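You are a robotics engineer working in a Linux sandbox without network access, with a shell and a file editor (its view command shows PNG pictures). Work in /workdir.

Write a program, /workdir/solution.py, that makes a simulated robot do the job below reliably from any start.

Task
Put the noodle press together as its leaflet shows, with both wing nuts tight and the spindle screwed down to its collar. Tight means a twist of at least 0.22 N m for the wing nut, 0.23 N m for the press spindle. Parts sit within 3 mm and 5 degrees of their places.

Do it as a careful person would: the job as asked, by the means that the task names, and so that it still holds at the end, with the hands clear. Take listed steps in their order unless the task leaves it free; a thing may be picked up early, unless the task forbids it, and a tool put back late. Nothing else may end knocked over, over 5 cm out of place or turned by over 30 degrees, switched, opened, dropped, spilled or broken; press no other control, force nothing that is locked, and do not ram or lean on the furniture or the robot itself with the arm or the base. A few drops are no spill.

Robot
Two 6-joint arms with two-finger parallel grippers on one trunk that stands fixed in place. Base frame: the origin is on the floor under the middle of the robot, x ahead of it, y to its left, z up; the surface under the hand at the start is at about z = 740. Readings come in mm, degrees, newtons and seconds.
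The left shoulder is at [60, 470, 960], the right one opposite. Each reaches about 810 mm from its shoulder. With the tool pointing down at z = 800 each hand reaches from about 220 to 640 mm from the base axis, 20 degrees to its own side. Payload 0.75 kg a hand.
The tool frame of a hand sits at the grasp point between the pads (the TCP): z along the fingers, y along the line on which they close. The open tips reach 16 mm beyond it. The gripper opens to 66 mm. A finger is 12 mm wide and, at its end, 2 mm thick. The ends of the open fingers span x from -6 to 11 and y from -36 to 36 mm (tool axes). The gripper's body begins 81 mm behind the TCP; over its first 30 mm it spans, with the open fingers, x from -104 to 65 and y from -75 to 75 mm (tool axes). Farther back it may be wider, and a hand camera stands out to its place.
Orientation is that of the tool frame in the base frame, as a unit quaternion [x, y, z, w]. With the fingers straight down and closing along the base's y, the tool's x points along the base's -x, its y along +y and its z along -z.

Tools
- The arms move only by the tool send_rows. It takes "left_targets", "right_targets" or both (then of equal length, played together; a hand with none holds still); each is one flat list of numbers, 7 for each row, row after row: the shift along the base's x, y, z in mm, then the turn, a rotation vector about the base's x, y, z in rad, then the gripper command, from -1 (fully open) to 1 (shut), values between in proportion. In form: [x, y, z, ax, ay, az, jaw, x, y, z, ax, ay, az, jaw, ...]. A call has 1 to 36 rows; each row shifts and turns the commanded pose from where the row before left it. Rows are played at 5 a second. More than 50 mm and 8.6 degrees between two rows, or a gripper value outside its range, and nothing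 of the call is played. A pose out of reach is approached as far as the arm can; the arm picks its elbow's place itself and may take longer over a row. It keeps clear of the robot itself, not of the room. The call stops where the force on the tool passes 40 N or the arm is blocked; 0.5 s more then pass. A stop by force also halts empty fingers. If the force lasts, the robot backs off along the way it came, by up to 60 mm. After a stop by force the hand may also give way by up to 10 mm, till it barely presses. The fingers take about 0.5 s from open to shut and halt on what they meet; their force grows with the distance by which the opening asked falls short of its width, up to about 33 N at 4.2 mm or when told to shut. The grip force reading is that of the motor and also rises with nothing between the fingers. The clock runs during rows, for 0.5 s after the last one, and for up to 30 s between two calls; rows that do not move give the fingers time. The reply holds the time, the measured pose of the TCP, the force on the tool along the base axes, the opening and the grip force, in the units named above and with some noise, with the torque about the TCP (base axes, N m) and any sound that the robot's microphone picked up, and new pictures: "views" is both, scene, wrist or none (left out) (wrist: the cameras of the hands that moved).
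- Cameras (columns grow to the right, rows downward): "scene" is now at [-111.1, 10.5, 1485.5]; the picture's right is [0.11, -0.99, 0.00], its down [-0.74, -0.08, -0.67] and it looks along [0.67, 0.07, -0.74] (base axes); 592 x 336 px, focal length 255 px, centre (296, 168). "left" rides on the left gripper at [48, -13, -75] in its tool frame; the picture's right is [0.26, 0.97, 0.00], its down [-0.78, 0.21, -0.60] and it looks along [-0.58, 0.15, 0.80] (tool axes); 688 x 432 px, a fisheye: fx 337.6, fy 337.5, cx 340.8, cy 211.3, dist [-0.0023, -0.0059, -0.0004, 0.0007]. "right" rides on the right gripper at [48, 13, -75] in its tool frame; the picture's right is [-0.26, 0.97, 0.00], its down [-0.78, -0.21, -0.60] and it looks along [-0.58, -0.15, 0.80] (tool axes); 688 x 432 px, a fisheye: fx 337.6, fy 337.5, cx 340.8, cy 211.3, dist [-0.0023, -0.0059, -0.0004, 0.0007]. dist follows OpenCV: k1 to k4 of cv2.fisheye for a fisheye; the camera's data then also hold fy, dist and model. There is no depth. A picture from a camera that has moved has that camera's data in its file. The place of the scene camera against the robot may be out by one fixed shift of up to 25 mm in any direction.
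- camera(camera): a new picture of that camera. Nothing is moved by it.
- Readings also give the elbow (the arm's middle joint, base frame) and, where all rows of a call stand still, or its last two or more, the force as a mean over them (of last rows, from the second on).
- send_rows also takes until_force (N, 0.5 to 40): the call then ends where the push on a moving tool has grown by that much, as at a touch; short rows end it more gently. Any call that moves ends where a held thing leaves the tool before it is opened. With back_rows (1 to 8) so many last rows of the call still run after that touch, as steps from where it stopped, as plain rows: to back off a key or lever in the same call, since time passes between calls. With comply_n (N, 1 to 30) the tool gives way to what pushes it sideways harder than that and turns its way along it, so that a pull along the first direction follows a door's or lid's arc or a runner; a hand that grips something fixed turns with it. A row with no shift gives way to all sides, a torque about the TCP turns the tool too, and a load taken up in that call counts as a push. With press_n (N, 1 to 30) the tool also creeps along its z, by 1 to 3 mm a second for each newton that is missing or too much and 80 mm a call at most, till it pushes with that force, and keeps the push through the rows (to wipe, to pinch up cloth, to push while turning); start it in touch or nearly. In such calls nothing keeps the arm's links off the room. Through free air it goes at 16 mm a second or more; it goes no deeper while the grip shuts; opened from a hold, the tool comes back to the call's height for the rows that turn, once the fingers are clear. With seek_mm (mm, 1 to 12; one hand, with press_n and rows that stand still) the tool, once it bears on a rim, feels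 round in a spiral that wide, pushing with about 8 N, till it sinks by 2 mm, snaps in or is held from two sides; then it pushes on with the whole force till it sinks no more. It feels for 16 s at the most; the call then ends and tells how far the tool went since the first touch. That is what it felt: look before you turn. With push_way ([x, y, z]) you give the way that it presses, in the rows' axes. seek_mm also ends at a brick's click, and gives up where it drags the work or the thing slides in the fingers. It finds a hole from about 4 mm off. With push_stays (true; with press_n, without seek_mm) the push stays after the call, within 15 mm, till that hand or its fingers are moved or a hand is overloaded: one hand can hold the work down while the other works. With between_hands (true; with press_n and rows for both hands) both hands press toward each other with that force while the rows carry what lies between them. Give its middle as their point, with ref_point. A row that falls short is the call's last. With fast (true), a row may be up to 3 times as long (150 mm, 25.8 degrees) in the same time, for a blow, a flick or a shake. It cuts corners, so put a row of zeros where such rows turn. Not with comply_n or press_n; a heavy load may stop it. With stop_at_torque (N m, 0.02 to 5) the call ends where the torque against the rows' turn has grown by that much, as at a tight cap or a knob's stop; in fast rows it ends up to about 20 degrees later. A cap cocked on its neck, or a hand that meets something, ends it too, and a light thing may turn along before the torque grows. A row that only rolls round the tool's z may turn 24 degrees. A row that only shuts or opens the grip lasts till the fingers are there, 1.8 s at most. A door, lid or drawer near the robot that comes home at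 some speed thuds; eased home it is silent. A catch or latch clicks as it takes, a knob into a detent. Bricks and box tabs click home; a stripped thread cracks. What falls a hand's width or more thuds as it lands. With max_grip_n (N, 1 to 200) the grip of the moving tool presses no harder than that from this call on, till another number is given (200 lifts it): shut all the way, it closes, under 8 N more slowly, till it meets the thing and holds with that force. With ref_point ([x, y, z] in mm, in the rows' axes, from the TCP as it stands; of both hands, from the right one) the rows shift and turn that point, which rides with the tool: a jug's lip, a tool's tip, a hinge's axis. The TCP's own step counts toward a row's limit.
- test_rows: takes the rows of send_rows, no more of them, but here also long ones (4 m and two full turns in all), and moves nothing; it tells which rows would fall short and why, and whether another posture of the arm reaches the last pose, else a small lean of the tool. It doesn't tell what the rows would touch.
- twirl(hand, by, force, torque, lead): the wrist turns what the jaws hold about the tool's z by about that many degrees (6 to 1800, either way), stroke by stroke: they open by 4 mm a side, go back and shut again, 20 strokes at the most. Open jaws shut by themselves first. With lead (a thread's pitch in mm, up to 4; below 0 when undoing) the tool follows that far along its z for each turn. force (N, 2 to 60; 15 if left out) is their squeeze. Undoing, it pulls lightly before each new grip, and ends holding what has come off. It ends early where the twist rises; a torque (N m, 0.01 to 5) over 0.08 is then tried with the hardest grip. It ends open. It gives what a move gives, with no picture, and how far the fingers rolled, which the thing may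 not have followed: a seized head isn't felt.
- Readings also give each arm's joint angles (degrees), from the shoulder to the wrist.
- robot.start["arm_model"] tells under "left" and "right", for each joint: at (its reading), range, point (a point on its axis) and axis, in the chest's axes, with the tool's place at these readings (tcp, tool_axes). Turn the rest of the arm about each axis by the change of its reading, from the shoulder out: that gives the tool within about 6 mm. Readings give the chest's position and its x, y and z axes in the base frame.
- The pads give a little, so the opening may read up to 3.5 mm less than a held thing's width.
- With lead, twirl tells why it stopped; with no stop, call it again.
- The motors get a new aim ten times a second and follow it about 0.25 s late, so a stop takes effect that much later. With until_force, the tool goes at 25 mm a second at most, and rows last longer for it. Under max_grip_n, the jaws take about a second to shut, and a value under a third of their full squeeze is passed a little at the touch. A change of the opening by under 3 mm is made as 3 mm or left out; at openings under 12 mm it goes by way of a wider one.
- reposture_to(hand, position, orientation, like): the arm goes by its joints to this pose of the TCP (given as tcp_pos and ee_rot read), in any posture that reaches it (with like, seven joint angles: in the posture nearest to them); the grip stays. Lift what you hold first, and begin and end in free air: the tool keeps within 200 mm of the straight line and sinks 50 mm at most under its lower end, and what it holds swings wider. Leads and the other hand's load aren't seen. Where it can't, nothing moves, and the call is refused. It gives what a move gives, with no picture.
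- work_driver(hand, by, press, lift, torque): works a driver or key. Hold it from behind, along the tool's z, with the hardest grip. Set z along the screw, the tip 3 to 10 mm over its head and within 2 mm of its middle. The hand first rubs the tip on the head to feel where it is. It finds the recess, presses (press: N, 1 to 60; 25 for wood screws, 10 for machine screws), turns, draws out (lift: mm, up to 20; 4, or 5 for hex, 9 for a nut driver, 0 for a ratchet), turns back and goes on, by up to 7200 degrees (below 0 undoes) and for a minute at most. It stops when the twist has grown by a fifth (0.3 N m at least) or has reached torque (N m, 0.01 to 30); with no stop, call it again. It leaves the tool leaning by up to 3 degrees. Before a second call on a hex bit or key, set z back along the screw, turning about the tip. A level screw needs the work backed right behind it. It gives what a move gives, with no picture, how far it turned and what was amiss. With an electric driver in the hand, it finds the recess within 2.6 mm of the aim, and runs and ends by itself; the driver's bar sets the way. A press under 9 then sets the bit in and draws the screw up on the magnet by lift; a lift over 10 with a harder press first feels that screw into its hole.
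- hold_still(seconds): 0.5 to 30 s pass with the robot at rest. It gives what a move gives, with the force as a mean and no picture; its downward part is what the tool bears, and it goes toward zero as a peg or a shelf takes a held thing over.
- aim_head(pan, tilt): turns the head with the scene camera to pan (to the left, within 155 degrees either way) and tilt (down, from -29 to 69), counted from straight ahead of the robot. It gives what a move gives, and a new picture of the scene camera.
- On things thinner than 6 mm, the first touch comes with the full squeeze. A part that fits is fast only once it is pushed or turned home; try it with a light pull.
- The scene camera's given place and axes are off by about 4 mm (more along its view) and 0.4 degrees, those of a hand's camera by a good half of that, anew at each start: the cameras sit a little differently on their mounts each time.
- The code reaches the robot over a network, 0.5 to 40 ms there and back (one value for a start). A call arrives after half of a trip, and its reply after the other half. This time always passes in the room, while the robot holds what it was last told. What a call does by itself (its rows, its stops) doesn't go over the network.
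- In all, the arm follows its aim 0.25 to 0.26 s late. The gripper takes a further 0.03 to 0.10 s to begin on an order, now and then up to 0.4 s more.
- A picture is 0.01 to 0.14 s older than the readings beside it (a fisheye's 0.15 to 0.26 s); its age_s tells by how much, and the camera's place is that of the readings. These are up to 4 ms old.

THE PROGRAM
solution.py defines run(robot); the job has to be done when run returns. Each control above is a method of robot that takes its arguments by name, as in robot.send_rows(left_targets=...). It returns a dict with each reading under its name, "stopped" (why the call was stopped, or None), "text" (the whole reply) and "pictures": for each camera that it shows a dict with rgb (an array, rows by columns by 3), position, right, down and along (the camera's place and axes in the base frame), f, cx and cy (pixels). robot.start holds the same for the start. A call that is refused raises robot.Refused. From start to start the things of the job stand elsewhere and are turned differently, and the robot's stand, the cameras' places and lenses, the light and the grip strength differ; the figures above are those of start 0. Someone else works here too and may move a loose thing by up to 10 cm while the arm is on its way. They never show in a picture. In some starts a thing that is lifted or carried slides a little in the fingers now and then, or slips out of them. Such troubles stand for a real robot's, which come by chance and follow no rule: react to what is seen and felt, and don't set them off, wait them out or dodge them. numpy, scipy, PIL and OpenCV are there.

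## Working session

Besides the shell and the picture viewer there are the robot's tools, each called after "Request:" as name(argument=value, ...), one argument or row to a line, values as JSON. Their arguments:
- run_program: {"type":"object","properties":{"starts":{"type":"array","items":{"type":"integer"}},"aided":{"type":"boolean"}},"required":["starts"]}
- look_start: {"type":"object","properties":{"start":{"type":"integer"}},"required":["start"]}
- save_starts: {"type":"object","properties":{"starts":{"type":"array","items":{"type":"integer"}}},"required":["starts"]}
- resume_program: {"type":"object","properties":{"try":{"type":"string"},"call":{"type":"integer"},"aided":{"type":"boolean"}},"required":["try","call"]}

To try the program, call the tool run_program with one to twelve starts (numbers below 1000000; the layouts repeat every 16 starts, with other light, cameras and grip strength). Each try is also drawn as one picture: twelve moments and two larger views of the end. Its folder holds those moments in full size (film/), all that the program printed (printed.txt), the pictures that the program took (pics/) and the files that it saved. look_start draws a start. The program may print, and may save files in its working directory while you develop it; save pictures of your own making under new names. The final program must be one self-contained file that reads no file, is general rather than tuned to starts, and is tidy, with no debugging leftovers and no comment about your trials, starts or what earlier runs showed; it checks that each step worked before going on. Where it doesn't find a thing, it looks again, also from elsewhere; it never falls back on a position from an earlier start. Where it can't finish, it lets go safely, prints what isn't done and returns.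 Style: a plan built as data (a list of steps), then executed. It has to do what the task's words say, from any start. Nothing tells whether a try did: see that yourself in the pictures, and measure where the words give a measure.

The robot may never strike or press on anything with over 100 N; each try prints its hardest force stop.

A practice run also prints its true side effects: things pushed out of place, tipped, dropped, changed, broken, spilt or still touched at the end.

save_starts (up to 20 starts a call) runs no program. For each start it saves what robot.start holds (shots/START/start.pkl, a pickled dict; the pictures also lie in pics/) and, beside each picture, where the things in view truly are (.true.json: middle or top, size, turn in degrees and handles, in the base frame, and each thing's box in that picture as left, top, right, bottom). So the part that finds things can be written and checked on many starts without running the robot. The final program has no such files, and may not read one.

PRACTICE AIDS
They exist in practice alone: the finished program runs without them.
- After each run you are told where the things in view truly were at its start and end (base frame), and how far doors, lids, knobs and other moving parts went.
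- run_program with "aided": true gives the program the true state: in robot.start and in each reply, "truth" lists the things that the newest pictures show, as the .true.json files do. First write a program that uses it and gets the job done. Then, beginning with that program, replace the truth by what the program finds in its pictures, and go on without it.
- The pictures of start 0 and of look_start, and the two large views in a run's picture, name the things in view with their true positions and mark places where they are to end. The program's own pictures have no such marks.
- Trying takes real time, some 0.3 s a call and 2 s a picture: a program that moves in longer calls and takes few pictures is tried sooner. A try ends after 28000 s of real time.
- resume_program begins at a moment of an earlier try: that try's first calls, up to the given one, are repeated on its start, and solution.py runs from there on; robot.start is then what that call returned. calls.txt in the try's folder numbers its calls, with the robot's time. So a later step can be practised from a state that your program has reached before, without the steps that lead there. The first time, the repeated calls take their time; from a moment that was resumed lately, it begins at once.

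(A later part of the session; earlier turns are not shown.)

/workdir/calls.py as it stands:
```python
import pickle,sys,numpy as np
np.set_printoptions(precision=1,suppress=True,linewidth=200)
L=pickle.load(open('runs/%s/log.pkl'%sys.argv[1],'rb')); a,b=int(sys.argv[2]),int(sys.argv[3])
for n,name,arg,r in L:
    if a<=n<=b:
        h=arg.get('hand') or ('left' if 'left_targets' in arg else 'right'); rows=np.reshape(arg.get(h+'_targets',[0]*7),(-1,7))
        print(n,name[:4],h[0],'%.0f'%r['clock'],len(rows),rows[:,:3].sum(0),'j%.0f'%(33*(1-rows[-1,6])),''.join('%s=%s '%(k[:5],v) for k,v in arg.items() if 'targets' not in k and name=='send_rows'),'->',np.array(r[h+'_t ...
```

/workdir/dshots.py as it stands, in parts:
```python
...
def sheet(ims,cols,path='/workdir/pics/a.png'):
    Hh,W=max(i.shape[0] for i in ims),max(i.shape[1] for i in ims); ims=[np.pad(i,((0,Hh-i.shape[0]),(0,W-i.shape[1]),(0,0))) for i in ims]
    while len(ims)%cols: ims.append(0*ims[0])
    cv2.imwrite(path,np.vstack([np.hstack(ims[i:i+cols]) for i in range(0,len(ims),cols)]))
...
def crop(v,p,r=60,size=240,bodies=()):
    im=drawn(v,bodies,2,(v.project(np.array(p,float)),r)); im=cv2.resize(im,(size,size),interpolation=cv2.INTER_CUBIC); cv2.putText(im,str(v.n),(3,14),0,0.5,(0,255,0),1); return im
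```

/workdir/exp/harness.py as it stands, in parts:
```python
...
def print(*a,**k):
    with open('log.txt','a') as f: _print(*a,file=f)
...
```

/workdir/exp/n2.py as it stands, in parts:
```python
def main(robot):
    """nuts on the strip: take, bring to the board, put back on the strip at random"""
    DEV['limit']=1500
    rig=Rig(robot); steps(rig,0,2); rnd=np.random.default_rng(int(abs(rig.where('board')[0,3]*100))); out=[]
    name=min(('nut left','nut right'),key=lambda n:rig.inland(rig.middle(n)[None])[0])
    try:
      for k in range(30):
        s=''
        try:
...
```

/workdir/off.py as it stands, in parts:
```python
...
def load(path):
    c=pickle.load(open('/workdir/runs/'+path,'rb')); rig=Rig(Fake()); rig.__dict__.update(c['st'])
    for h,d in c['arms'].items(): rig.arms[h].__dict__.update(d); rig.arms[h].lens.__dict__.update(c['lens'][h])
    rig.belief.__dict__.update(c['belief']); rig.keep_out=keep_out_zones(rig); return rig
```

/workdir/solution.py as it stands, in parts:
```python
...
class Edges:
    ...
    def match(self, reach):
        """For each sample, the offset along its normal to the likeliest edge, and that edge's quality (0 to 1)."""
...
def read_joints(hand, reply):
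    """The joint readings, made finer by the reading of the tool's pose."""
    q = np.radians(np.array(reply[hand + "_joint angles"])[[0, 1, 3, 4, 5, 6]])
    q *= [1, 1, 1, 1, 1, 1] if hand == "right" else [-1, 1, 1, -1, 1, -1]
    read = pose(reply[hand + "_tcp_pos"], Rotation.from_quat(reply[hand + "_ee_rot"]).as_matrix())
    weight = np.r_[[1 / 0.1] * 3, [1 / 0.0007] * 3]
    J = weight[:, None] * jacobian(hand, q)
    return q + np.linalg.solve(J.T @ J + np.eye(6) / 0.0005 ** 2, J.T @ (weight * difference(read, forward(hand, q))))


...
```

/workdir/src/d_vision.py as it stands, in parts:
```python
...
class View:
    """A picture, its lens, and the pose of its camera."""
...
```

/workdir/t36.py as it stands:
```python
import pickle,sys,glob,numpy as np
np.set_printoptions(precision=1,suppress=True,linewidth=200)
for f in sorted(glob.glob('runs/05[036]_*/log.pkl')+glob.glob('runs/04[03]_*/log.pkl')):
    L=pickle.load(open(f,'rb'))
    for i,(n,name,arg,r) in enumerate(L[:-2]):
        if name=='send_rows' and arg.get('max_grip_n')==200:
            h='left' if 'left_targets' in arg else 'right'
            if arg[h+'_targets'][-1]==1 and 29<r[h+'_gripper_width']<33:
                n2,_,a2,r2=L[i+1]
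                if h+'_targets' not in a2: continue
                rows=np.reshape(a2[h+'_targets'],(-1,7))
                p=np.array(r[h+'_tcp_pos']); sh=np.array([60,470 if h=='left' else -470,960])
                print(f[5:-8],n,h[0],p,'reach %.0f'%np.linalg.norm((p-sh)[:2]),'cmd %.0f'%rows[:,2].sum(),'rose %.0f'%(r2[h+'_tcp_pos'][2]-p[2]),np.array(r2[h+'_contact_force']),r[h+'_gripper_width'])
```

View /workdir/runs/057_start1030/film.png

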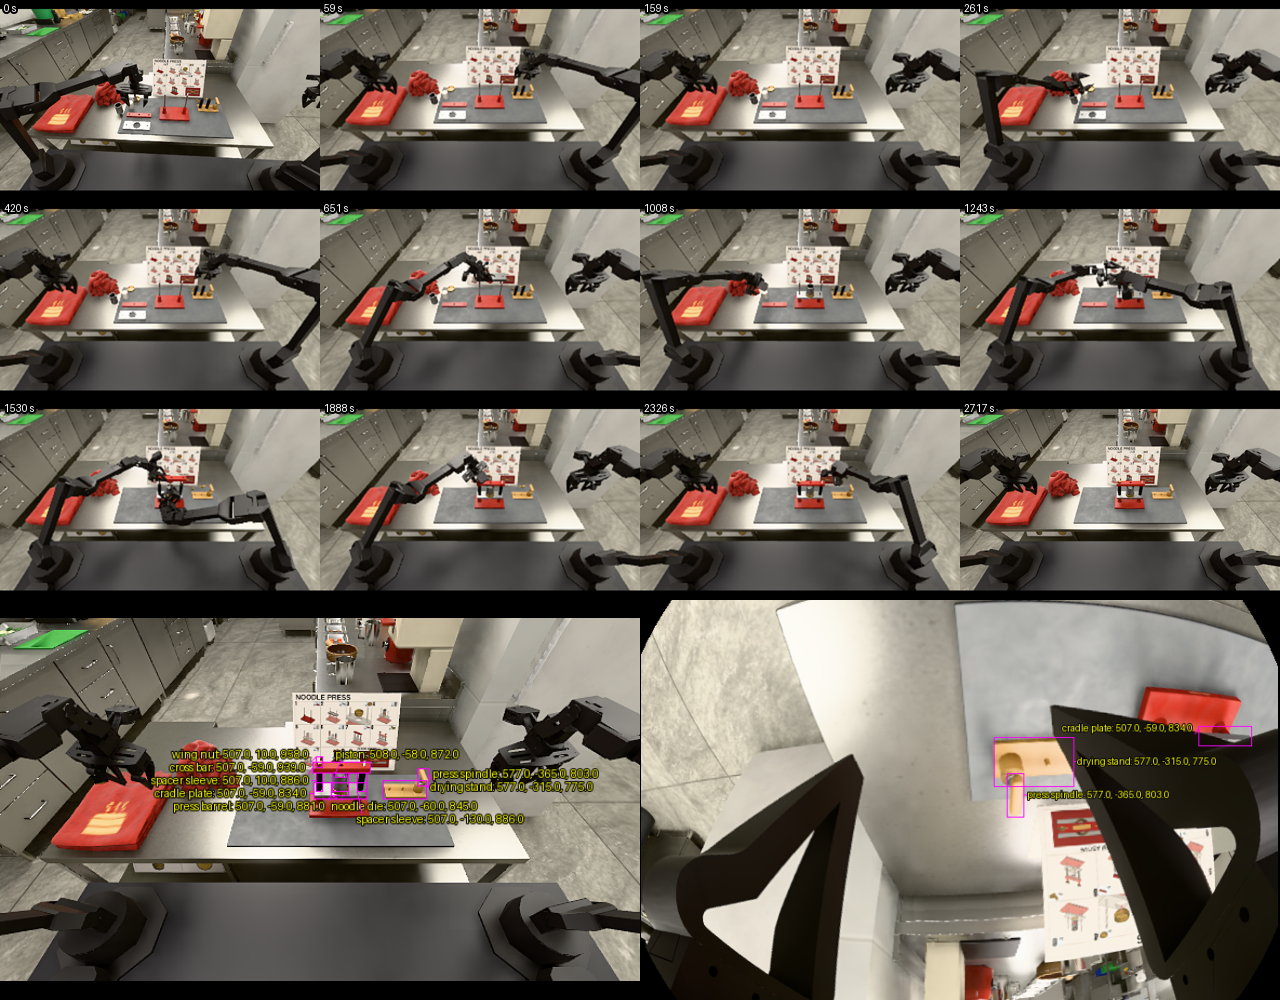

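```bash
cd /workdir; ls runs/057_start1030 runs/057_start1030/film; head -5 runs/057_start1030/calls.txt; ls runs/057_start1030/pics | wc -l; cat runs/057_start1030/pics/$(ls runs/057_start1030/pics | grep json | sed -n 20p); cat exp/harness.py
```

```text
runs/057_start1030:
calls.txt
film
film.png
pics
printed.txt
solution.py

runs/057_start1030/film:
00_0s.png
01_59s.png
02_159s.png
03_261s.png
04_420s.png
05_651s.png
06_1008s.png
07_1243s.png
08_1530s.png
09_1888s.png
10_2326s.png
11_2717s.png
1 3.0 s send_rows
2 6.5 s send_rows
3 7.6 s aim_head
4 12.0 s send_rows
5 12.7 s send_rows
452
{"position": [403.1, -301.2, 1062.2], "right": [-0.0669, -0.9302, -0.3609], "down": [-0.9949, 0.0348, 0.0944], "along": [-0.0752, 0.3654, -0.9278], "f": 337.6, "cx": 340.8, "cy": 211.3, "fy": 337.5, "dist": [-0.0023, -0.0059, -0.0004, 0.0007], "model": "fisheye", "age_s": 0.158}

# ---- development harness
import pickle, time, os, traceback
_print=print
def print(*a,**k):
    with open('log.txt','a') as f: _print(*a,file=f)
def say(*a): print(*a); _print(*a)
np.set_printoptions(precision=2, suppress=True, linewidth=200)
NAMES={'press base':'base','noodle press board':'board','drying stand':'stand','press spindle':'spindle','spacer sleeve':'sleeve','cradle plate':'cradle','cross bar':'bar','noodle die':'die','press barrel':'barrel','piston':'piston','wing nut':'nut'}
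def truth_things(things):
    out={}; multi={'sleeve':[],'nut':[]}
    for t in things:
        n=NAMES.get(t['name'])
        if not n: continue
        yaw=t['yaw']+90*(n in('base','board','stand','cradle','bar','spindle')); h=t['size'][2]
        T=pose(t['centre'],rot(Z,yaw)@rot(X,t['tilt']))@pose((0,0,-h/2 if n!='board' else 6))
        if t['tilt']==0 and n!='board': T[2,3]=t['foot_top_z'][0]
        if n in multi: multi[n].append(T)
        else: out[n]=(KIT[n],T)
    for n,L in multi.items():
        for side,T in zip(('left','right'),sorted(L,key=lambda T:-T[1,3])): out[n+' '+side]=(KIT[n],T)
    return out
DEV=dict(n=0,log=[])
_call=Rig.call
def call(self,name,**a):
    if time.time()-DEV.setdefault('t0',time.time())>DEV.get('limit',4500): raise TimeoutError('real time')
    r=_call(self,name,**a); DEV['n']+=1
    if r.get('truth'): DEV['truth']=r['truth']
    DEV['log'].append((DEV['n'],name,a,{k:(v if k!='pictures' else {c:{x:y for x,y in p.items() if x!='rgb'} for c,p in v.items()}) for k,v in r.items()}))
    if r['stopped'] or 'out of reach' in r['text']: print(' #%d'%DEV['n'],name,'STOPPED',r['stopped'],[l for l in r['text'].split('\n') if 'reach' in l])
    snd=[l for l in r['text'].split('\n') if 'sound' in l or 'heard' in l]
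    if snd: print(' #%d'%DEV['n'],snd)
    return r
Rig.call=call
def overlay(rig,view,tag=''):
    im=cv2.resize(np.clip(view.rgb,0,255).astype('uint8')[...,::-1],None,fx=2,fy=2,interpolation=cv2.INTER_CUBIC)
    e=Edges(view,rig.bodies())
    if len(e):
        off,q=e.match(1.5)
        for p,o,qq in zip(e.uv,off,q): cv2.circle(im,tuple(int(x) for x in np.rint((p+0.5)*2-0.5)),1,(0,255,0) if qq*np.exp(-o*o/2)>0.3 else (255,0,255),-1)
    cv2.imwrite('ov%03d%s.jpg'%(DEV['n'],tag),im if view.owner=='scene' else im[::-1,::-1],[1,88])
def fs(f): return 'none' if f is None else '%.2f/%.0f z%.1f'%(f.share,f.support,np.linalg.norm(f.z))
def ps(T,ref=None):
    if ref is not None: T=inv(ref)@T
    return '%s %s'%(T[:3,3].round(1),np.degrees(rotvec(T)).round(1))
def truth_of(rig,name):
    return [(t['centre'],t['yaw'],t['tilt']) for t in DEV.get('truth',[]) if NAMES.get(t['name'])==kind_of(name)]
_search=Fit.search
def search(self,*a,**k):
    f=_search(self,*a,**k); DEV['fit']=fs(f); return f
Fit.search=search
_see=Rig.see
def see(self,view,name,**k):
    r=_see(self,view,name,**k); view.__dict__.setdefault('tried',{})[name]=DEV['fit']
    if k: print('    refind',name,r,DEV['fit'],near_truth(self,name))
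    return r
Rig.see=see
_look=Rig.look
def look(self,camera,*names):
    v=_look(self,camera,*names); DEV['n']+=camera=='scene'; keep(self,v); s=' #%d look %s'%(DEV['n'],camera)
    for n,f in v.tried.items():
        s+=' | %s %s%s'%(n,f,'' if v.found[n] else ' NO')
        if n not in('base','board'): s+=' '+near_truth(self,n)
    print(s); overlay(self,v); return v
Rig.look=look
def world(rig):
    """shift from belief world to true world"""
    b=[t for t in DEV.get('truth',[]) if t['name']=='noodle press board']
    if b: DEV['board']=np.array(b[0]['centre'],float)+6*Z
    return pose(DEV['board'])@inv(rig.where('board')) if 'board' in DEV else np.eye(4)
def near_truth(rig,n):
    if n not in rig.belief.anchors: return 'lost'
    T=world(rig)@rig.where(n); c=apply(T,shape_of(n).centre); L=sorted(truth_of(rig,n),key=lambda t:np.linalg.norm(c-t[0]))
    return 'at%s t%.0f'%(c.round().astype(int),angle_between(T[:3,2],Z))+(' err%s y%.0f t%.0f'%((c-L[0][0]).round(1),L[0][1],L[0][2]) if L else '')
_settle=Rig.settle
def settle(self,hand,goal,within=1.2,tries=5,back=Z):
    errs=[]
    for _ in range(tries+1):
        d=difference(goal,self.tool(hand)); errs.append('%.1f|%.0f'%(np.linalg.norm(d[:3]-(d[:3]@back)*back),-d[:3]@back))
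        if _==tries: ok=False; break
        ok=_settle(self,hand,goal,within,1,back)
        if ok: break
    print('    settle',' '.join(errs)); return ok
Rig.settle=settle
def checkpoint(rig,tag,**extra):
    st={k:v for k,v in rig.__dict__.items() if k not in('robot','reply','keep_out','arms','belief')}
    pickle.dump(dict(st=st,arms={h:a.__dict__ for h,a in rig.arms.items()} if 0 else {h:{k:v for k,v in a.__dict__.items() if k!='lens'} for h,a in rig.arms.items()},lens={h:a.lens.__dict__ for h,a in rig.arms.items()},belief=rig.belief.__dict__,n=DEV['n'],board=DEV.get('board'),extra=extra),open('cp_%s.pkl'%tag,'wb'))
    print('CHECKPOINT',tag,'call',DEV['n'],'clock',rig.reply['clock'])
def restore(robot,path):
    c=pickle.load(open('/workdir/runs/'+path,'rb')); now=robot.start; robot.start=pickle.load(open('/workdir/shots/0/start.pkl','rb')); rig=Rig(robot); robot.start=rig.reply=now; rig.__dict__.update(c['st'])
    for h,d in c['arms'].items(): rig.arms[h].__dict__.update(d); rig.arms[h].lens.__dict__.update(c['lens'][h])
    for h,a in rig.arms.items():
        q=read_joints(h,robot.start)
        if np.abs(q-a.q).max()>0.02: a.q=a.aim=q; say('RESYNCED',h)
    rig.belief.__dict__.update(c['belief']); DEV['n']=c['n']; rig.keep_out=keep_out_zones(rig)
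    if c.get('board') is not None: DEV['board']=c['board']
    return rig,c['extra']
def tell(p):
    G=p.grasp['tool']; a,b=p.start@G,p.end@G; pt=apply(G,PAD)
    return '%s %s %.1f%s pt%s w%.0f take %.0f/%.0f put %.0f/%.0f'%(p.name,p.hand[0],p.cost,' fall%.0f'%p.fall if p.fall is not None else ' VIA%s'%p.end[:3,3].round().astype(int),pt.round().astype(int),p.grasp['width'],angle_between(a[:3,2],-Z),yaw_of(-a[:3,2]),angle_between(b[:3,2],-Z),yaw_of(-b[:3,2]))
def trace(cls,name,after):
    f=getattr(cls,name) if cls else globals()[name]
    def g(*a,**k):
        t=time.process_time(); r=f(*a,**k); t=time.process_time()-t; print('   ',name,after(r,*a,**k),'(%.0fs)'%t if t>3 else ''); return r
    setattr(cls,name,g) if cls else globals().__setitem__(name,g)
trace(Fitting,'enter',lambda r,s,feeling:'%s feel=%s off %s'%(r,feeling,ps(s.offset())))
trace(Fitting,'lower',lambda r,s:ps(s.offset())+' ASTRAY'*(not r))
trace(Fitting,'line_up',lambda r,s:'%s doubt %.2f'%(ps(s.offset()),s.doubt()[0]))
trace(Rig,'gauge',lambda r,s,v:fs(r))
trace(None,'plan_carry',lambda r,*a:'PLAN '+tell(r))
trace(None,'take',lambda r,rig,p:'width %.1f grip off %s'%(rig.arms[p.hand].width,ps(rig.grip(p.hand)@p.grasp['tool'])))
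trace(None,'hunt',lambda r,v,n,*a,**k:n+' '+' '.join('%.0f/%.2f%s'%(merit(f),f.share,f.pose[:3,3].round().astype(int)) for f in r[:1]+r[-1:]))
trace(None,'lay',lambda r,rig,n,T:n+' '+near_truth(rig,n)+' dz%.1f'%(rig.where(n)[2,3]-T[2,3]))
trace(None,'examine',lambda r,rig,n,p:'%s %s'%(n,r))
trace(None,'seen_in_seat',lambda r,rig,n:'%s %s %s'%(n,r and ps(rig.where(n),seat_of(rig,n)),near_truth(rig,n)))
trace(None,'easiest',lambda r,rig,n,b:'%s %.1f'%(n,r))
def wstate(W):
    rig,h=W.rig,W.hand; arm=W.arm
    return 'roll %.1f tq %.2f w%.0f tool %s F%s'%(np.degrees(arm.q[5]),W.twist(),arm.width,(rig.tool(h)[:3,3]-W.tool(np.degrees(arm.q[5]))[:3,3]).round(1),np.round(rig.reply[h+'_contact_force']))
trace(Wrench,'approach',lambda r,W:'%s tilt %.0f %s'%(W.hand,angle_between(W.lean[:,2],-Z),wstate(W)))
trace(Wrench,'engage',lambda r,W,h,o:'%s %s h%.1f'%(r,wstate(W),h))
_roll=Wrench.roll
def roll(W,to,step,**o):
    r=_roll(W,to,step,**o)
    if o or step<3: print('      roll',r,wstate(W))
    return r
Wrench.roll=roll
SHOTS=[]
def keep(rig,view):
    raw=dict(view.raw,rgb=cv2.imencode('.png',np.asarray(view.raw['rgb']))[1]) if 0 else {k:v for k,v in view.raw.items() if k!='rgb'}
    SHOTS.append(dict(n=DEV['n'],owner=view.owner,picture=raw,pose=view.pose,truth=DEV.get('truth'),world=world(rig),arms={h:(rig.belief.links(h,a.q),a.width) for h,a in rig.arms.items()},things={n:rig.where(n) for n in rig.belief.anchors}))
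_vinit=View.__init__
def vinit(self,picture): _vinit(self,picture); self.raw=picture
View.__init__=vinit
def tr(rig):
    h=[h for h in HANDS if rig.arms[h].held]
    return '%s F%s'%(ps(rig.where(rig.arms[h[0]].held),rig.where('base')),np.round(rig.reply[h[0]+'_contact_force'])) if h else ''
_lower=Fitting.lower
def lower(self):
    g,s=Rig.glide,Rig.stir
    def glide(r,h,goal,*a,**k):
        z=(inv(r.where('base'))@goal@r.grip(h))[2,3]; x=g(r,h,goal,*a,**k); print('      glide to %.0f'%z,tr(r)); return x
    def stir(r,h,*a,**k):
        s(r,h,*a,**k); print('      stir',a,tr(r))
    Rig.glide,Rig.stir=glide,stir
    try: return _lower(self)
    finally: Rig.glide,Rig.stir=g,s
Fitting.lower=lower
def stack(rig):
    for t in DEV.get('truth',[]): DEV.setdefault('last',{})[t['name']]=t
    L=DEV.get('last',{})
    return ' '.join('%s%s t%d'%(k.split()[-1][:3],(np.array(L[k]['centre'])-L['press base']['centre'])[:2].astype(int).tolist(),L[k]['tilt']) for k in ('cradle plate','noodle die','press barrel','piston') if k in L and L[k]['centre'][2]>820).replace(', ',',')
trace(Rig,'swirl',lambda r,rig,h,*a:tr(rig))
trace(Fitting,'watch',lambda r,s:stack(s.rig)+' bel '+' '.join(ps(s.rig.where(n),s.rig.where('base')) for n in s.seen))
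trace(None,'off_axis',lambda r,rig:'%s %s'%(r[:2].round(1),stack(rig)))
def steps(rig,first=0,last=len(PLAN),skip=()):
    line=[]
    for k in range(first,last):
        if k in skip: continue
        task,action,*a=PLAN[k]; action=globals()[action.__name__] if action.__name__ in globals() else action
        c0,t0=rig.reply['clock'],time.time(); DEV['fails']=0
        def act(rig,*a):
            try: action(rig,*a)
            except Setback as e: DEV['fails']+=1; say(' [%d #%d %s]'%(k,DEV['n'],e)); raise
        print('=== STEP',k,task); ok=perform(rig,task,act,*a)
        line.append('%d:%.0f'%(k,rig.reply['clock']-c0)); print('=== END',k,ok,'%.0f s sim %.0f real'%(rig.reply['clock']-c0,time.time()-t0))
        pickle.dump(SHOTS,open('shots.pkl','wb'))
        if not ok: say('FAILED at step',k); break
        checkpoint(rig,'%02d'%(k+1))
    say('sim s by step',' '.join(line),stack(rig)); perform(rig,'clear',stand_clear)
def run(robot):
    t=time.time()
    try: main(robot)
    except Exception: print(traceback.format_exc()); say(traceback.format_exc()[-350:])
    pickle.dump(SHOTS,open('shots.pkl','wb')); pickle.dump(DEV['log'],open('log.pkl','wb')); import resource; say('real %.0f s, cpu %.0f, calls %d, %d MB'%(time.time()-t,time.process_time(),DEV['n'],resource.getrusage(0).ru_maxrss/1000))
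```

```bash
cd /workdir; cat off.py; cat src/e_arm.py | sed -n 1,40p; grep -h "STOPPED" runs/0[45]*/log.txt | sed 's/#[0-9]*//; s/[0-9.]\+/N/g' | cut -c1-150 | sort | uniq -c | sort -rn | head; grep -H "PLAN bar\|PLAN cradle" runs/0[345]*/log.txt | awk '$5=="r"' | cut -c1-140 | head -20
```

```text
"""offline helper: load src + harness, restore a checkpoint without a robot"""
import glob,pickle,os
G=globals()
exec(''.join(open(f).read() for f in sorted(glob.glob('/workdir/src/*.py')))+open('/workdir/exp/harness.py').read(),G)
import os
if os.environ.get("V"): print=_print
else:
    _quiet=lambda *a,**k: None if a and isinstance(a[0],str) and a[0].startswith("   ") and not a[0].strip() else _print(*a,**k)
    print=_quiet
class Fake:
    Refused=RuntimeError
    def __init__(s): s.start=pickle.load(open('/workdir/shots/0/start.pkl','rb'))
def load(path):
    c=pickle.load(open('/workdir/runs/'+path,'rb')); rig=Rig(Fake()); rig.__dict__.update(c['st'])
    for h,d in c['arms'].items(): rig.arms[h].__dict__.update(d); rig.arms[h].lens.__dict__.update(c['lens'][h])
    rig.belief.__dict__.update(c['belief']); rig.keep_out=keep_out_zones(rig); return rig


# ---------------------------------------------------------------- kinematics
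HANDS = ("left", "right")
UPPER_ARM, FOREARM, TOOL = np.array([59.5, 0, 300.0]), 300.0, 199.8
JOINT_LOW = np.radians([-175, -104, 2, -175, -105, -175])
JOINT_HIGH = np.radians([175, 70, 178, 175, 126, 175])


def shoulder(hand):
    return np.array([60, 470 if hand == "left" else -470, 960.0])


def turns(axis, angles):
    """Rotation matrices about a base axis (1 for y, 2 for z)."""
    i, j = (axis + 1) % 3, (axis + 2) % 3
    R = np.zeros(np.shape(angles) + (3, 3))
    R[..., axis, axis] = 1
    R[..., i, i] = R[..., j, j] = np.cos(angles)
    R[..., j, i] = np.sin(angles)
    R[..., i, j] = -R[..., j, i]
    return R


def links(hand, q):
    """Poses of the forearm (at the elbow) and of the tool, for joints q (... x 6, rad, base frame's sense)."""
    q = np.asarray(q)
    upper = turns(2, q[..., 0]) @ turns(1, q[..., 1])
    fore = upper @ turns(1, q[..., 2]) @ turns(2, q[..., 3])
    forearm, tool = np.zeros((2,) + q.shape[:-1] + (4, 4))
    forearm[..., :3, :3], forearm[..., :3, 3] = fore, shoulder(hand) + upper @ UPPER_ARM
    tool[..., :3, :3] = fore @ turns(1, q[..., 4]) @ turns(2, q[..., 5])
    tool[..., :3, 3] = forearm[..., :3, 3] + FOREARM * fore[..., 2] + TOOL * tool[..., :3, 2]
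    forearm[..., 3, 3] = tool[..., 3, 3] = 1
    return forearm, tool


def forward(hand, q):
    return links(hand, q)[1]

     67   send_rows STOPPED stopped in row N (left hand): the held thing left the tool; the commanded pose is now the measured one []
     55   send_rows STOPPED stopped in row N (left hand): the torque grew by the amount asked; the commanded pose is now the measured one []
     54   send_rows STOPPED stopped in row N (right hand): the held thing left the tool; the commanded pose is now the measured one []
     45   send_rows STOPPED stopped in row N (right hand): the torque grew by the amount asked; the commanded pose is now the measured one []
     36   send_rows STOPPED None ["right hand out of reach, approached as far as the arm can: row N (row N: the arm would meet the robot's body; short by N mm
      8   send_rows STOPPED stopped in row N (right hand): the force on the tool passed its limit at N N (the readings are from after the stop); the commanded
      2   send_rows STOPPED stopped in row N (left hand): it sank and bears again, or is held from two sides; the commanded pose is now the measured one []
      1   send_rows STOPPED None ['right hand out of reach, approached as far as the arm can: row N (row N: the arm is stretched; short by N mm and N degrees)
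runs/038_start21/log.txt:    plan_carry PLAN cradle r 2.1 fall20 pt[28  0 12] w7 take 20/-90 put 20/-90 
runs/038_start21/log.txt:    plan_carry PLAN bar r 0.6 fall0 pt[ 0  0 12] w32 take 40/-95 put 40/-90 
runs/038_start21/log.txt:    plan_carry PLAN bar r 0.5 fall0 pt[ 0  0 12] w32 take 15/-76 put 15/-90 
runs/039_start40/log.txt:    plan_carry PLAN cradle r 1.8 fall20 pt[28  0 12] w7 take 20/-91 put 20/-91 
runs/041_start53/log.txt:    plan_carry PLAN cradle r 2.0 fall20 pt[28  0 12] w7 take 20/-90 put 20/-90 
runs/041_start57/log.txt:    plan_carry PLAN cradle r 1.7 fall20 pt[-28   0  10] w7 take 27/-145 put 20/-90 
runs/042_start21/log.txt:    plan_carry PLAN cradle r 2.1 fall20 pt[28  0 12] w7 take 20/-90 put 20/-90 
runs/043_start73/log.txt:    plan_carry PLAN barrel r 0.1 fall0 pt[ 0  0 63] w49 take 10/-90 put 10/-105 
runs/050_start87/log.txt:    plan_carry PLAN cradle r 2.5 fall80 pt[-28   0  12] w7 take 30/-90 put 30/-90 
runs/050_start87/log.txt:    plan_carry PLAN cradle r 2.6 fall80 pt[-28   0  12] w7 take 30/-91 put 30/-90 
runs/052_start101/log.txt:    plan_carry PLAN cradle r 2.1 fall20 pt[28  0 12] w7 take 20/-90 put 20/-90 
runs/052_start101/log.txt:    plan_carry PLAN cradle r 1.1 fall0 pt[-28   0  12] w7 take 10/-90 put 10/-90 
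runs/052_start104/log.txt:    plan_carry PLAN cradle r 1.9 fall20 pt[28  0 12] w7 take 20/-91 put 20/-91 
runs/056_start133/log.txt:    plan_carry PLAN cradle r 2.2 fall20 pt[28  0 12] w7 take 20/-90 put 20/-90 
runs/056_start133/log.txt:    plan_carry PLAN bar r 0.7 fall0 pt[ 0  0 12] w32 take 40/-95 put 40/-90 
runs/056_start133/log.txt:    plan_carry PLAN bar r 0.6 fall0 pt[ 0  0 12] w32 take 35/-95 put 35/-90 
runs/056_start133/log.txt:    plan_carry PLAN bar r 0.6 fall0 pt[ 0  0 12] w32 take 35/-95 put 35/-90 
runs/056_start133/log.txt:    plan_carry PLAN bar r 0.6 fall0 pt[ 0  0 12] w32 take 30/-96 put 30/-90 
runs/056_start133/log.txt:    plan_carry PLAN bar r 0.6 fall0 pt[ 0  0 12] w32 take 25/-96 put 25/-90 
```

```bash
cd /workdir; sed -i 's/29<r\[h+._gripper_width.\]<33/4<r[h+"_gripper_width"]<9/' t36.py; python3 t36.py | sort -t'h' -k2 | tail -8; python3 - <<'E'
import json,glob
for f in sorted(glob.glob('/workdir/runs/057_start1030/pics/*.json'),key=lambda f:int(f.split('/')[-1].split('_')[0]))[-62:-25]:
    print(f.split('/')[-1],json.load(open(f))['position'],end='; ')
E
```

```text
050_start94 36 l [414.2 306.5 765.7] reach 390 cmd 34 rose 26 [ 5.  -3.  -7.9] 6.2
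056_start142 37 l [417.3 307.7 766.1] reach 392 cmd 34 rose 28 [ 5.9 -3.7 -7.2] 6.1
050_start86 105 l [371.3 199.4 769.4] reach 412 cmd 33 rose 26 [ 4.2 -2.5 -8.8] 6.1
043_start70 47 l [371.8 197.1 768.6] reach 414 cmd 33 rose 25 [ 2.9 -1.8 -9. ] 6.0
050_start87 193 r [362.4   4.7 770.6] reach 563 cmd 40 rose 22 [ 0.4  0.5 -8.1] 6.2
056_start133 38 r [263.9 140.3 775.2] reach 643 cmd 43 rose 19 [ 0.9  2.7 -7.9] 6.1
050_start87 165 r [363.5 103.3 772.6] reach 649 cmd 43 rose 18 [ 1.2  1.1 -7.4] 6.2
050_start87 142 l [525.7 -38.  792.3] reach 689 cmd 99 rose 63 [ 0.5  0.3 -7.7] 6.2
574_left.json [370.9, 98.8, 839.3]; 576_left.json [371.4, 101.3, 810.1]; 587_left.json [519.6, 42.6, 1090.5]; 589_right.json [433.8, -120.6, 1052.4]; 591_right.json [594.6, -136.0, 1025.6]; 593_right.json [593.5, -133.8, 1023.4]; 596_right.json [593.5, -133.7, 1023.4]; 598_right.json [593.5, -133.7, 1023.4]; 604_left.json [368.3, 11.1, 1022.4]; 607_left.json [427.5, 37.1, 1078.9]; 708_left.json [483.6, 156.1, 1022.5]; 711_left.json [456.2, 3.6, 1091.0]; 768_left.json [485.0, 154.9, 1020.1]; 771_left.json [425.7, 37.2, 1077.5]; 821_left.json [483.7, 155.1, 1021.9]; 824_left.json [425.6, 41.4, 1077.4]; 889_left.json [482.6, 154.7, 1019.3]; 892_right.json [660.8, -440.4, 922.8]; 894_right.json [577.7, -347.2, 879.5]; 897_right.json [688.4, -327.4, 906.5]; 899_right.json [687.5, -329.7, 879.7]; 912_right.json [360.1, -95.7, 902.8]; 919_right.json [314.3, -133.1, 893.7]; 921_right.json [314.7, -36.4, 896.9]; 924_right.json [361.2, -175.6, 835.9]; 926_right.json [359.9, -178.8, 810.1]; 937_right.json [483.2, -141.4, 1091.0]; 940_left.json [246.2, -132.1, 1047.8]; 942_left.json [251.2, -133.1, 1047.4]; 944_left.json [251.3, -132.5, 1045.8]; 947_left.json [251.3, -132.5, 1045.8]; 949_left.json [251.3, -132.5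, 1045.8]; 954_right.json [478.3, -142.2, 1087.4]; 957_left.json [375.5, 101.3, 1045.2]; 959_left.json [375.7, 102.2, 1047.1]; 961_left.json [459.8, 142.3, 999.5]; 968_right.json [301.3, -60.3, 1044.8]; 
```

```bash
cd /workdir; cat > rp.py <<'E'
"""rp.py RUN x y z radius n n n..: crops of a plain run's pictures round a point"""
import sys,json,glob
exec(open('/workdir/dshots.py').read())
run=sys.argv[1]; p=np.array(list(map(float,sys.argv[2:5]))); r=int(sys.argv[5]); ims=[]
for n in sys.argv[6:]:
    f=glob.glob('/workdir/runs/%s/pics/%03d_*.png'%(run,int(n)))[0]; v=View(dict(json.load(open(f[:-3]+'json')),rgb=cv2.imread(f)[...,::-1])); v.owner=f[:-4].split('_')[-1]; v.n=n
    ims.append(crop(v,p,r,320))
sheet(ims,4)
E
python3 rp.py 057_start1030 507 -130 985 80 937 940 942 944 947 949 954 957 959 961; ls runs/057_start1030/pics | grep png | sort -n | awk -F_ '$1>960' | head -8 | tr '\n' ' '; sed -n '925,950p' runs/057_start1030/calls.txt | tr '\n' ' '
```

```text
961_left.png 968_right.png 970_right.png 972_right.png 974_right.png 976_right.png 978_scene.png 980_right.png 925 2544.2 s send_rows 926 2545.0 s send_rows 927 2552.2 s send_rows 928 2552.9 s send_rows 929 2559.1 s send_rows 930 2559.8 s send_rows 931 2568.9 s send_rows 932 2572.7 s send_rows 933 2573.5 s send_rows 934 2580.7 s send_rows 935 2581.4 s send_rows 936 2589.4 s send_rows 937 2590.2 s send_rows 938 2595.2 s send_rows 939 2599.1 s send_rows 940 2599.8 s send_rows 941 2607.0 s send_rows 942 2607.8 s send_rows 943 2613.0 s send_rows 944 2617.3 s send_rows 945 2618.1 s send_rows 946 2627.2 s send_rows 947 2631.3 s send_rows 948 2632.0 s send_rows 949 2639.2 s send_rows 950 2640.0 s send_rows 
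```

View /workdir/pics/a.png

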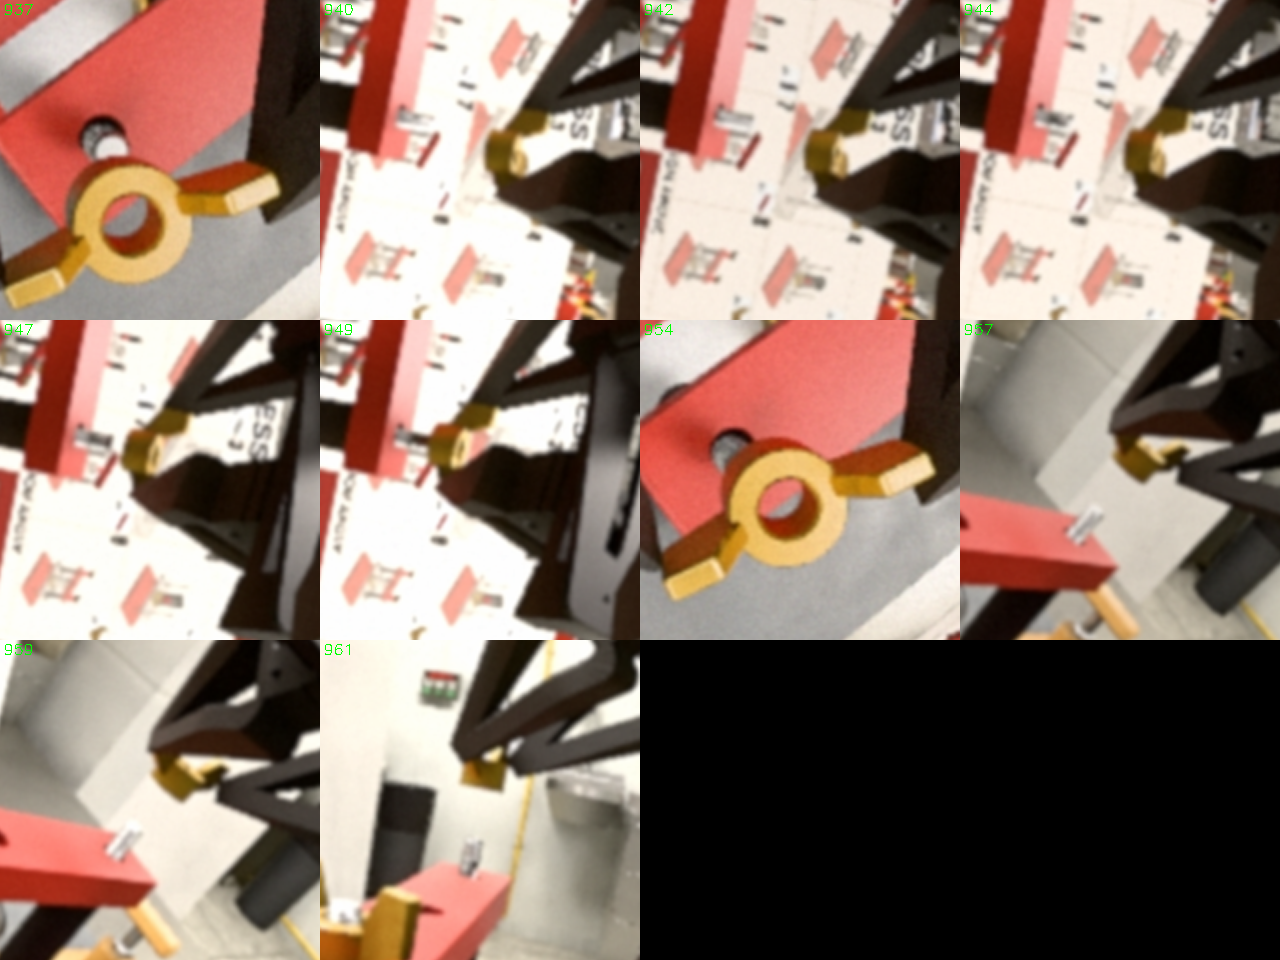

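```bash
cd /workdir; python3 - <<'E'
import glob,re,pickle,numpy as np
for d in sorted(glob.glob('runs/0[345]*')):
    try: txt=open(d+'/log.txt').read().split('\n')
    except: continue
    src=open(d+'/solution.py').read(); main=src[src.rindex('def main'):][:60].replace('\n',' ')
    if 'drop' in src[src.index('def run(robot):\n    t='):]: continue
    L=None
    for i,l in enumerate(txt):
        m=re.match(r' \[(\d+) #(\d+) the (.*) has (slipped|slid)',l)
        if m:
            L=L or {x[0]:x for x in pickle.load(open(d+'/log.pkl','rb'))}
            n=int(m[2]); _,name,a,r=L[n]; h='left' if 'left_targets' in a else 'right'
            prev=[t.split()[0] if not t.strip().startswith('#') else 'look' for t in txt[max(0,i-7):i] if 'STOPPED' not in t and 'sound' not in t and t.strip()]
            k=n-1
            while k not in L: k-=1
            print(d[5:],m[3],m[4],n,h[0],np.round(r[h+'_tcp_pos']).astype(int),'w',L[k][3][h+'_gripper_width'],'->',r[h+'_gripper_width'],' '.join(prev[-3:]))
E
```

```text
034_start10 bar slipped 299 l [512 212 837] w 31.6 -> 0.0 look settle take
034_start10 nut right slipped 512 r [ 508 -130  980] w 37.6 -> 15.6 settle look line_up
034_start10 nut right slipped 564 r [ 414 -109  932] w 37.6 -> 0.0 settle take look
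038_start29 cradle slipped 38 l [450 343 853] w 6.1 -> 0.0 look settle take
038_start29 cradle slipped 62 l [ 479   95 1007] w 6.1 -> 0.0 settle take look
038_start30 cradle slipped 84 l [483   2 968] w 6.0 -> 0.0 glide look glide
039_start38 nut left slipped 369 l [513  29 977] w 38.8 -> 27.0 settle look line_up
039_start47 nut left slipped 345 l [416 125 970] w 39.2 -> 26.8 settle look line_upTraceback (most recent call last):
  File "<stdin>", line 11, in <module>
FileNotFoundError: [Errno 2] No such file or directory: 'runs/040_start57/log.pkl'
```

```bash
cd /workdir; cat > slips.py <<'E'
import glob,re,pickle,numpy as np,sys
for d in sorted(glob.glob('runs/0*')):
    if d<'runs/'+sys.argv[1]: continue
    try: txt=open(d+'/log.txt').read().split('\n'); L={x[0]:x for x in pickle.load(open(d+'/log.pkl','rb'))}
    except: continue
    src=open(d+'/solution.py').read()
    tag='DROPEXP' if 'drop' in src[src.rindex('def run(robot)'):] else ''
    for i,l in enumerate(txt):
        m=re.match(r' \[(\d+) #(\d+) the (.*) has (slipped|slid)',l)
        if m:
            n=int(m[2]); _,name,a,r=L[n]; h='left' if 'left_targets' in a else 'right'
            prev=[t.split()[0] if not t.strip().startswith('#') else 'look' for t in txt[max(0,i-7):i] if 'STOPPED' not in t and 'sound' not in t and t.strip()]
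            k=n-1
            while k not in L: k-=1
            print(d[5:],tag,m[3],m[4],n,h[0],np.round(r[h+'_tcp_pos']).astype(int),'w',L[k][3][h+'_gripper_width'],'->',r[h+'_gripper_width'],' '.join(prev[-3:]))
E
python3 slips.py 040
```

```text
040_start61  nut right slipped 461 r [ 630 -275  782] w 30.4 -> 11.7 look look settle
041_start49 DROPEXP cradle slipped 71 l [452  98 868] w 6.1 -> 0.0 look settle take
041_start49 DROPEXP bar slipped 503 l [468 300 847] w 32.0 -> 0.0 look settle take
041_start57 DROPEXP bar slipped 581 l [476 181 849] w 31.9 -> 0.0 look settle take
041_start57 DROPEXP nut right slipped 779 r [ 451 -119  978] w 38.8 -> 27.7 settle look line_up
041_start62 DROPEXP cradle slipped 101 l [461 -11 971] w 5.9 -> 0.0 glide look glide
043_start65  nut left slipped 339 r [ 311 -160  815] w 15.8 -> 0.0 look settle take
043_start65  nut left slipped 366 r [231 -11 801] w 27.7 -> 0.7 look look settle
043_start65  nut left slipped 393 r [239 -11 800] w 29.3 -> 2.6 look look settle
043_start65  nut left slipped 421 r [239 -13 800] w 28.4 -> 8.6 look look settle
043_start65  nut left slipped 449 r [ 255 -170  821] w 15.6 -> 0.0 look settle take
043_start73  nut left slid 340 r [449   4 998] w 38.8 -> 38.8 settle take look
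043_start77  die slipped 95 l [525  84 918] w 56.8 -> 0.0 look settle take
050_start82  bar slipped 274 l [488 256 866] w 31.9 -> 0.0 look settle take
050_start86  nut left slid 444 r [496  -2 997] w 38.9 -> 38.9 settle take look
051_start100  die slipped 79 l [339  38 903] w 57.0 -> 0.0 settle take look
052_start101  die slipped 112 l [422  58 820] w 57.1 -> 0.0 look settle take
053_start111  nut right slipped 628 l [ 406  119 1007] w 39.3 -> 8.8 refind settle take
053_start115  cradle slipped 43 l [348 265 850] w 6.3 -> 0.0 refind settle take
053_start119  nut left slipped 538 l [488  62 967] w 39.1 -> 25.0 look refind line_up
053_start122  nut left slipped 407 r [494   5 966] w 39.1 -> 27.6 settle look line_up
```

```bash
cd /workdir; for x in "053_start119 538" "053_start122 407" "039_start38 369" "039_start47 345" "041_start57 779" "034_start10 512"; do set -- $x; echo "== $1"; n=$(grep -n "#$2 the nut" runs/$1/log.txt | cut -d: -f1); head -$n runs/$1/log.txt | grep "PLAN" | tail -1; head -$n runs/$1/log.txt | tail -5 | grep -v settle| cut -c1-150; tail -n +$n runs/$1/log.txt | grep "lay nut\|seen_in_seat" | head -1; python3 calls.py $1 $2 $2; done
```

```text
== 053_start119
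    plan_carry PLAN nut left l 1.9 fall0 pt[ 0 -9 16] w39 take 16/35 put 77/160 
 #537 look right | base 0.70/168 z0.5 | nut left 0.26/6 z0.1 NO at[507  60 978] t0 err[ 1.5 -2.  -0.5] y58 t2
    refind nut left False 0.48/10 z0.7 at[507  60 978] t0 err[ 1.5 -2.  -0.5] y58 t2
    line_up [-0.3  0.1 13.2] [ 0.1 -0.   0.1] doubt 0.76 
 #538 send_rows STOPPED stopped in row 2 (left hand): the held thing left the tool; the commanded pose is now the measured one []
 [11 #538 the nut left has slipped out of the fingers]
    seen_in_seat nut left [ 0.  -0.  -1.4] [-0.  -0.   0.8] at[508  59 964] t0 err[ 0.9 -0.5 -1.1] y-1 t0 
538 send l 1632 2 [0. 0. 0.] j0 press=2 seek_=4 push_=[0, 0, -1]  -> [488.2  61.8 966.6] F [0 1 0] w 25.0 stopped in row 2 (left hand): the held thing left 
== 053_start122
    plan_carry PLAN nut left r 2.0 fall0 pt[ 0  8 16] w39 take 16/-134 put 77/175 
 #406 look left | base 0.65/92 z0.2 | nut left 0.60/19 z0.4 at[507  11 978] t0 err[ 0.4  0.8 -0.8] y73 t1
    line_up [ 0.2 -0.1 12.9] [ 0.1  0.2 -0.1] doubt 0.66 
 #407 send_rows STOPPED stopped in row 2 (right hand): the held thing left the tool; the commanded pose is now the measured one []
 [11 #407 the nut left has slipped out of the fingers]
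    seen_in_seat nut left [ 0.  -0.  -1.4] [ 0. -0. 62.] at[508  10 964] t0 err[ 0.6  0.2 -1.1] y62 t0 
407 send r 1244 2 [0. 0. 0.] j0 press=2 seek_=4 push_=[0, 0, -1]  -> [494.    5.4 966.4] F [-4 -4 -1] w 27.6 stopped in row 2 (right hand): the held thing left
== 039_start38
    plan_carry PLAN nut left l 1.7 fall0 pt[ 0 -6 16] w39 take 49/173 put 42/95 
 #368 look right | base 0.71/149 z0.3 | nut left 0.46/41 z0.4 at[507  10 978] t0 err[ 0.9  0.3 -2.1] y16 t2
    line_up [ 0.4 -0.3 12.6] [0.2 0.1 0. ] doubt 0.78 
 #369 send_rows STOPPED stopped in row 8 (left hand): the held thing left the tool; the commanded pose is now the measured one []
 [10 #369 the nut left has slipped out of the fingers]
    seen_in_seat nut left [-0.1 -0.4 -1.2] [-1.  -0.1 25.9] at[507  10 964] t0 err[ 0.2  0.  -0.9] y24 t0 
369 send l 1104 8 [  1.1  -0.4 -14.6] j0  -> [512.6  29.1 977.4] F [ 0 -1  2] w 27.0 stopped in row 8 (left hand): the held thing left 
== 039_start47
    plan_carry PLAN nut left l 2.0 fall0 pt[ 0 -6 16] w39 take 10/63 put 84/56 
 #344 look right | base 0.57/57 z0.5 | nut left 0.59/17 z0.3 at[407 110 978] t0 err[-1.1  0.3 -0.3] y-48 t2
    line_up [-0.3  0.4 12.4] [-0.3  0.2 -0.1] doubt 0.66 
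 #345 send_rows STOPPED stopped in row 8 (left hand): the held thing left the tool; the commanded pose is now the measured one []
 [10 #345 the nut left has slipped out of the fingers]
    seen_in_seat nut left [-0.   0.5 -1. ] [ -0.2  -1.2 115.8] at[408 110 964] t0 err[ 1.3  0.2 -0.7] y-66 t0 
345 send l 1023 8 [  3.9   4.  -14.7] j0  -> [416.4 125.3 969.5] F [ 0  3 -1] w 26.8 stopped in row 8 (left hand): the held thing left 
== 041_start57
    plan_carry PLAN nut right r 2.1 fall0 pt[ 0  6 16] w39 take 49/-149 put 42/170 
 #778 look left | base 0.46/40 z0.2 | nut right 0.63/17 z0.1 at[ 457 -130  977] t0 err[ 0.2  0.2 -1.4] y-88 t0
    line_up [-0.3  0.1 11.3] [ 0.2  0.2 -0.3] doubt 0.67 
 #779 send_rows STOPPED stopped in row 8 (right hand): the held thing left the tool; the commanded pose is now the measured one []
 [11 #779 the nut right has slipped out of the fingers]
    seen_in_seat nut right [ 0.3  0.4 -1.4] [  0.1  -1.2 135.6] at[ 457 -130  964] t0 err[ 0.2 -0.2 -1.2] y-46 t0 
779 send r 2476 8 [  0.1   0.8 -13.6] j0  -> [ 450.8 -119.   977.8] F [ 0  0 -2] w 27.7 stopped in row 8 (right hand): the held thing left
== 034_start10
    plan_carry PLAN nut right r 1.6 fall0 pt[ 0  6 16] w39 take 36/32 put 54/160 
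 #511 look left | base 0.70/144 z0.3 | nut right 0.02/0 z0.0 NO at[ 508 -130  979] t0 err[-1.1  2.1 -0.9] y90 t1
    line_up [-0.2  0.3 13.8] [-0.3 -0.1  0. ] doubt 1.39 
 #512 send_rows STOPPED stopped in row 9 (right hand): the held thing left the tool; the commanded pose is now the measured one []
 [11 #512 the nut right has slipped out of the fingers]
    seen_in_seat nut right None lost 
512 send r 1561 9 [  0.6   0.3 -15.7] j0  -> [ 507.6 -130.4  980.3] F [-1 -1  0] w 15.6 stopped in row 9 (right hand): the held thing left
```

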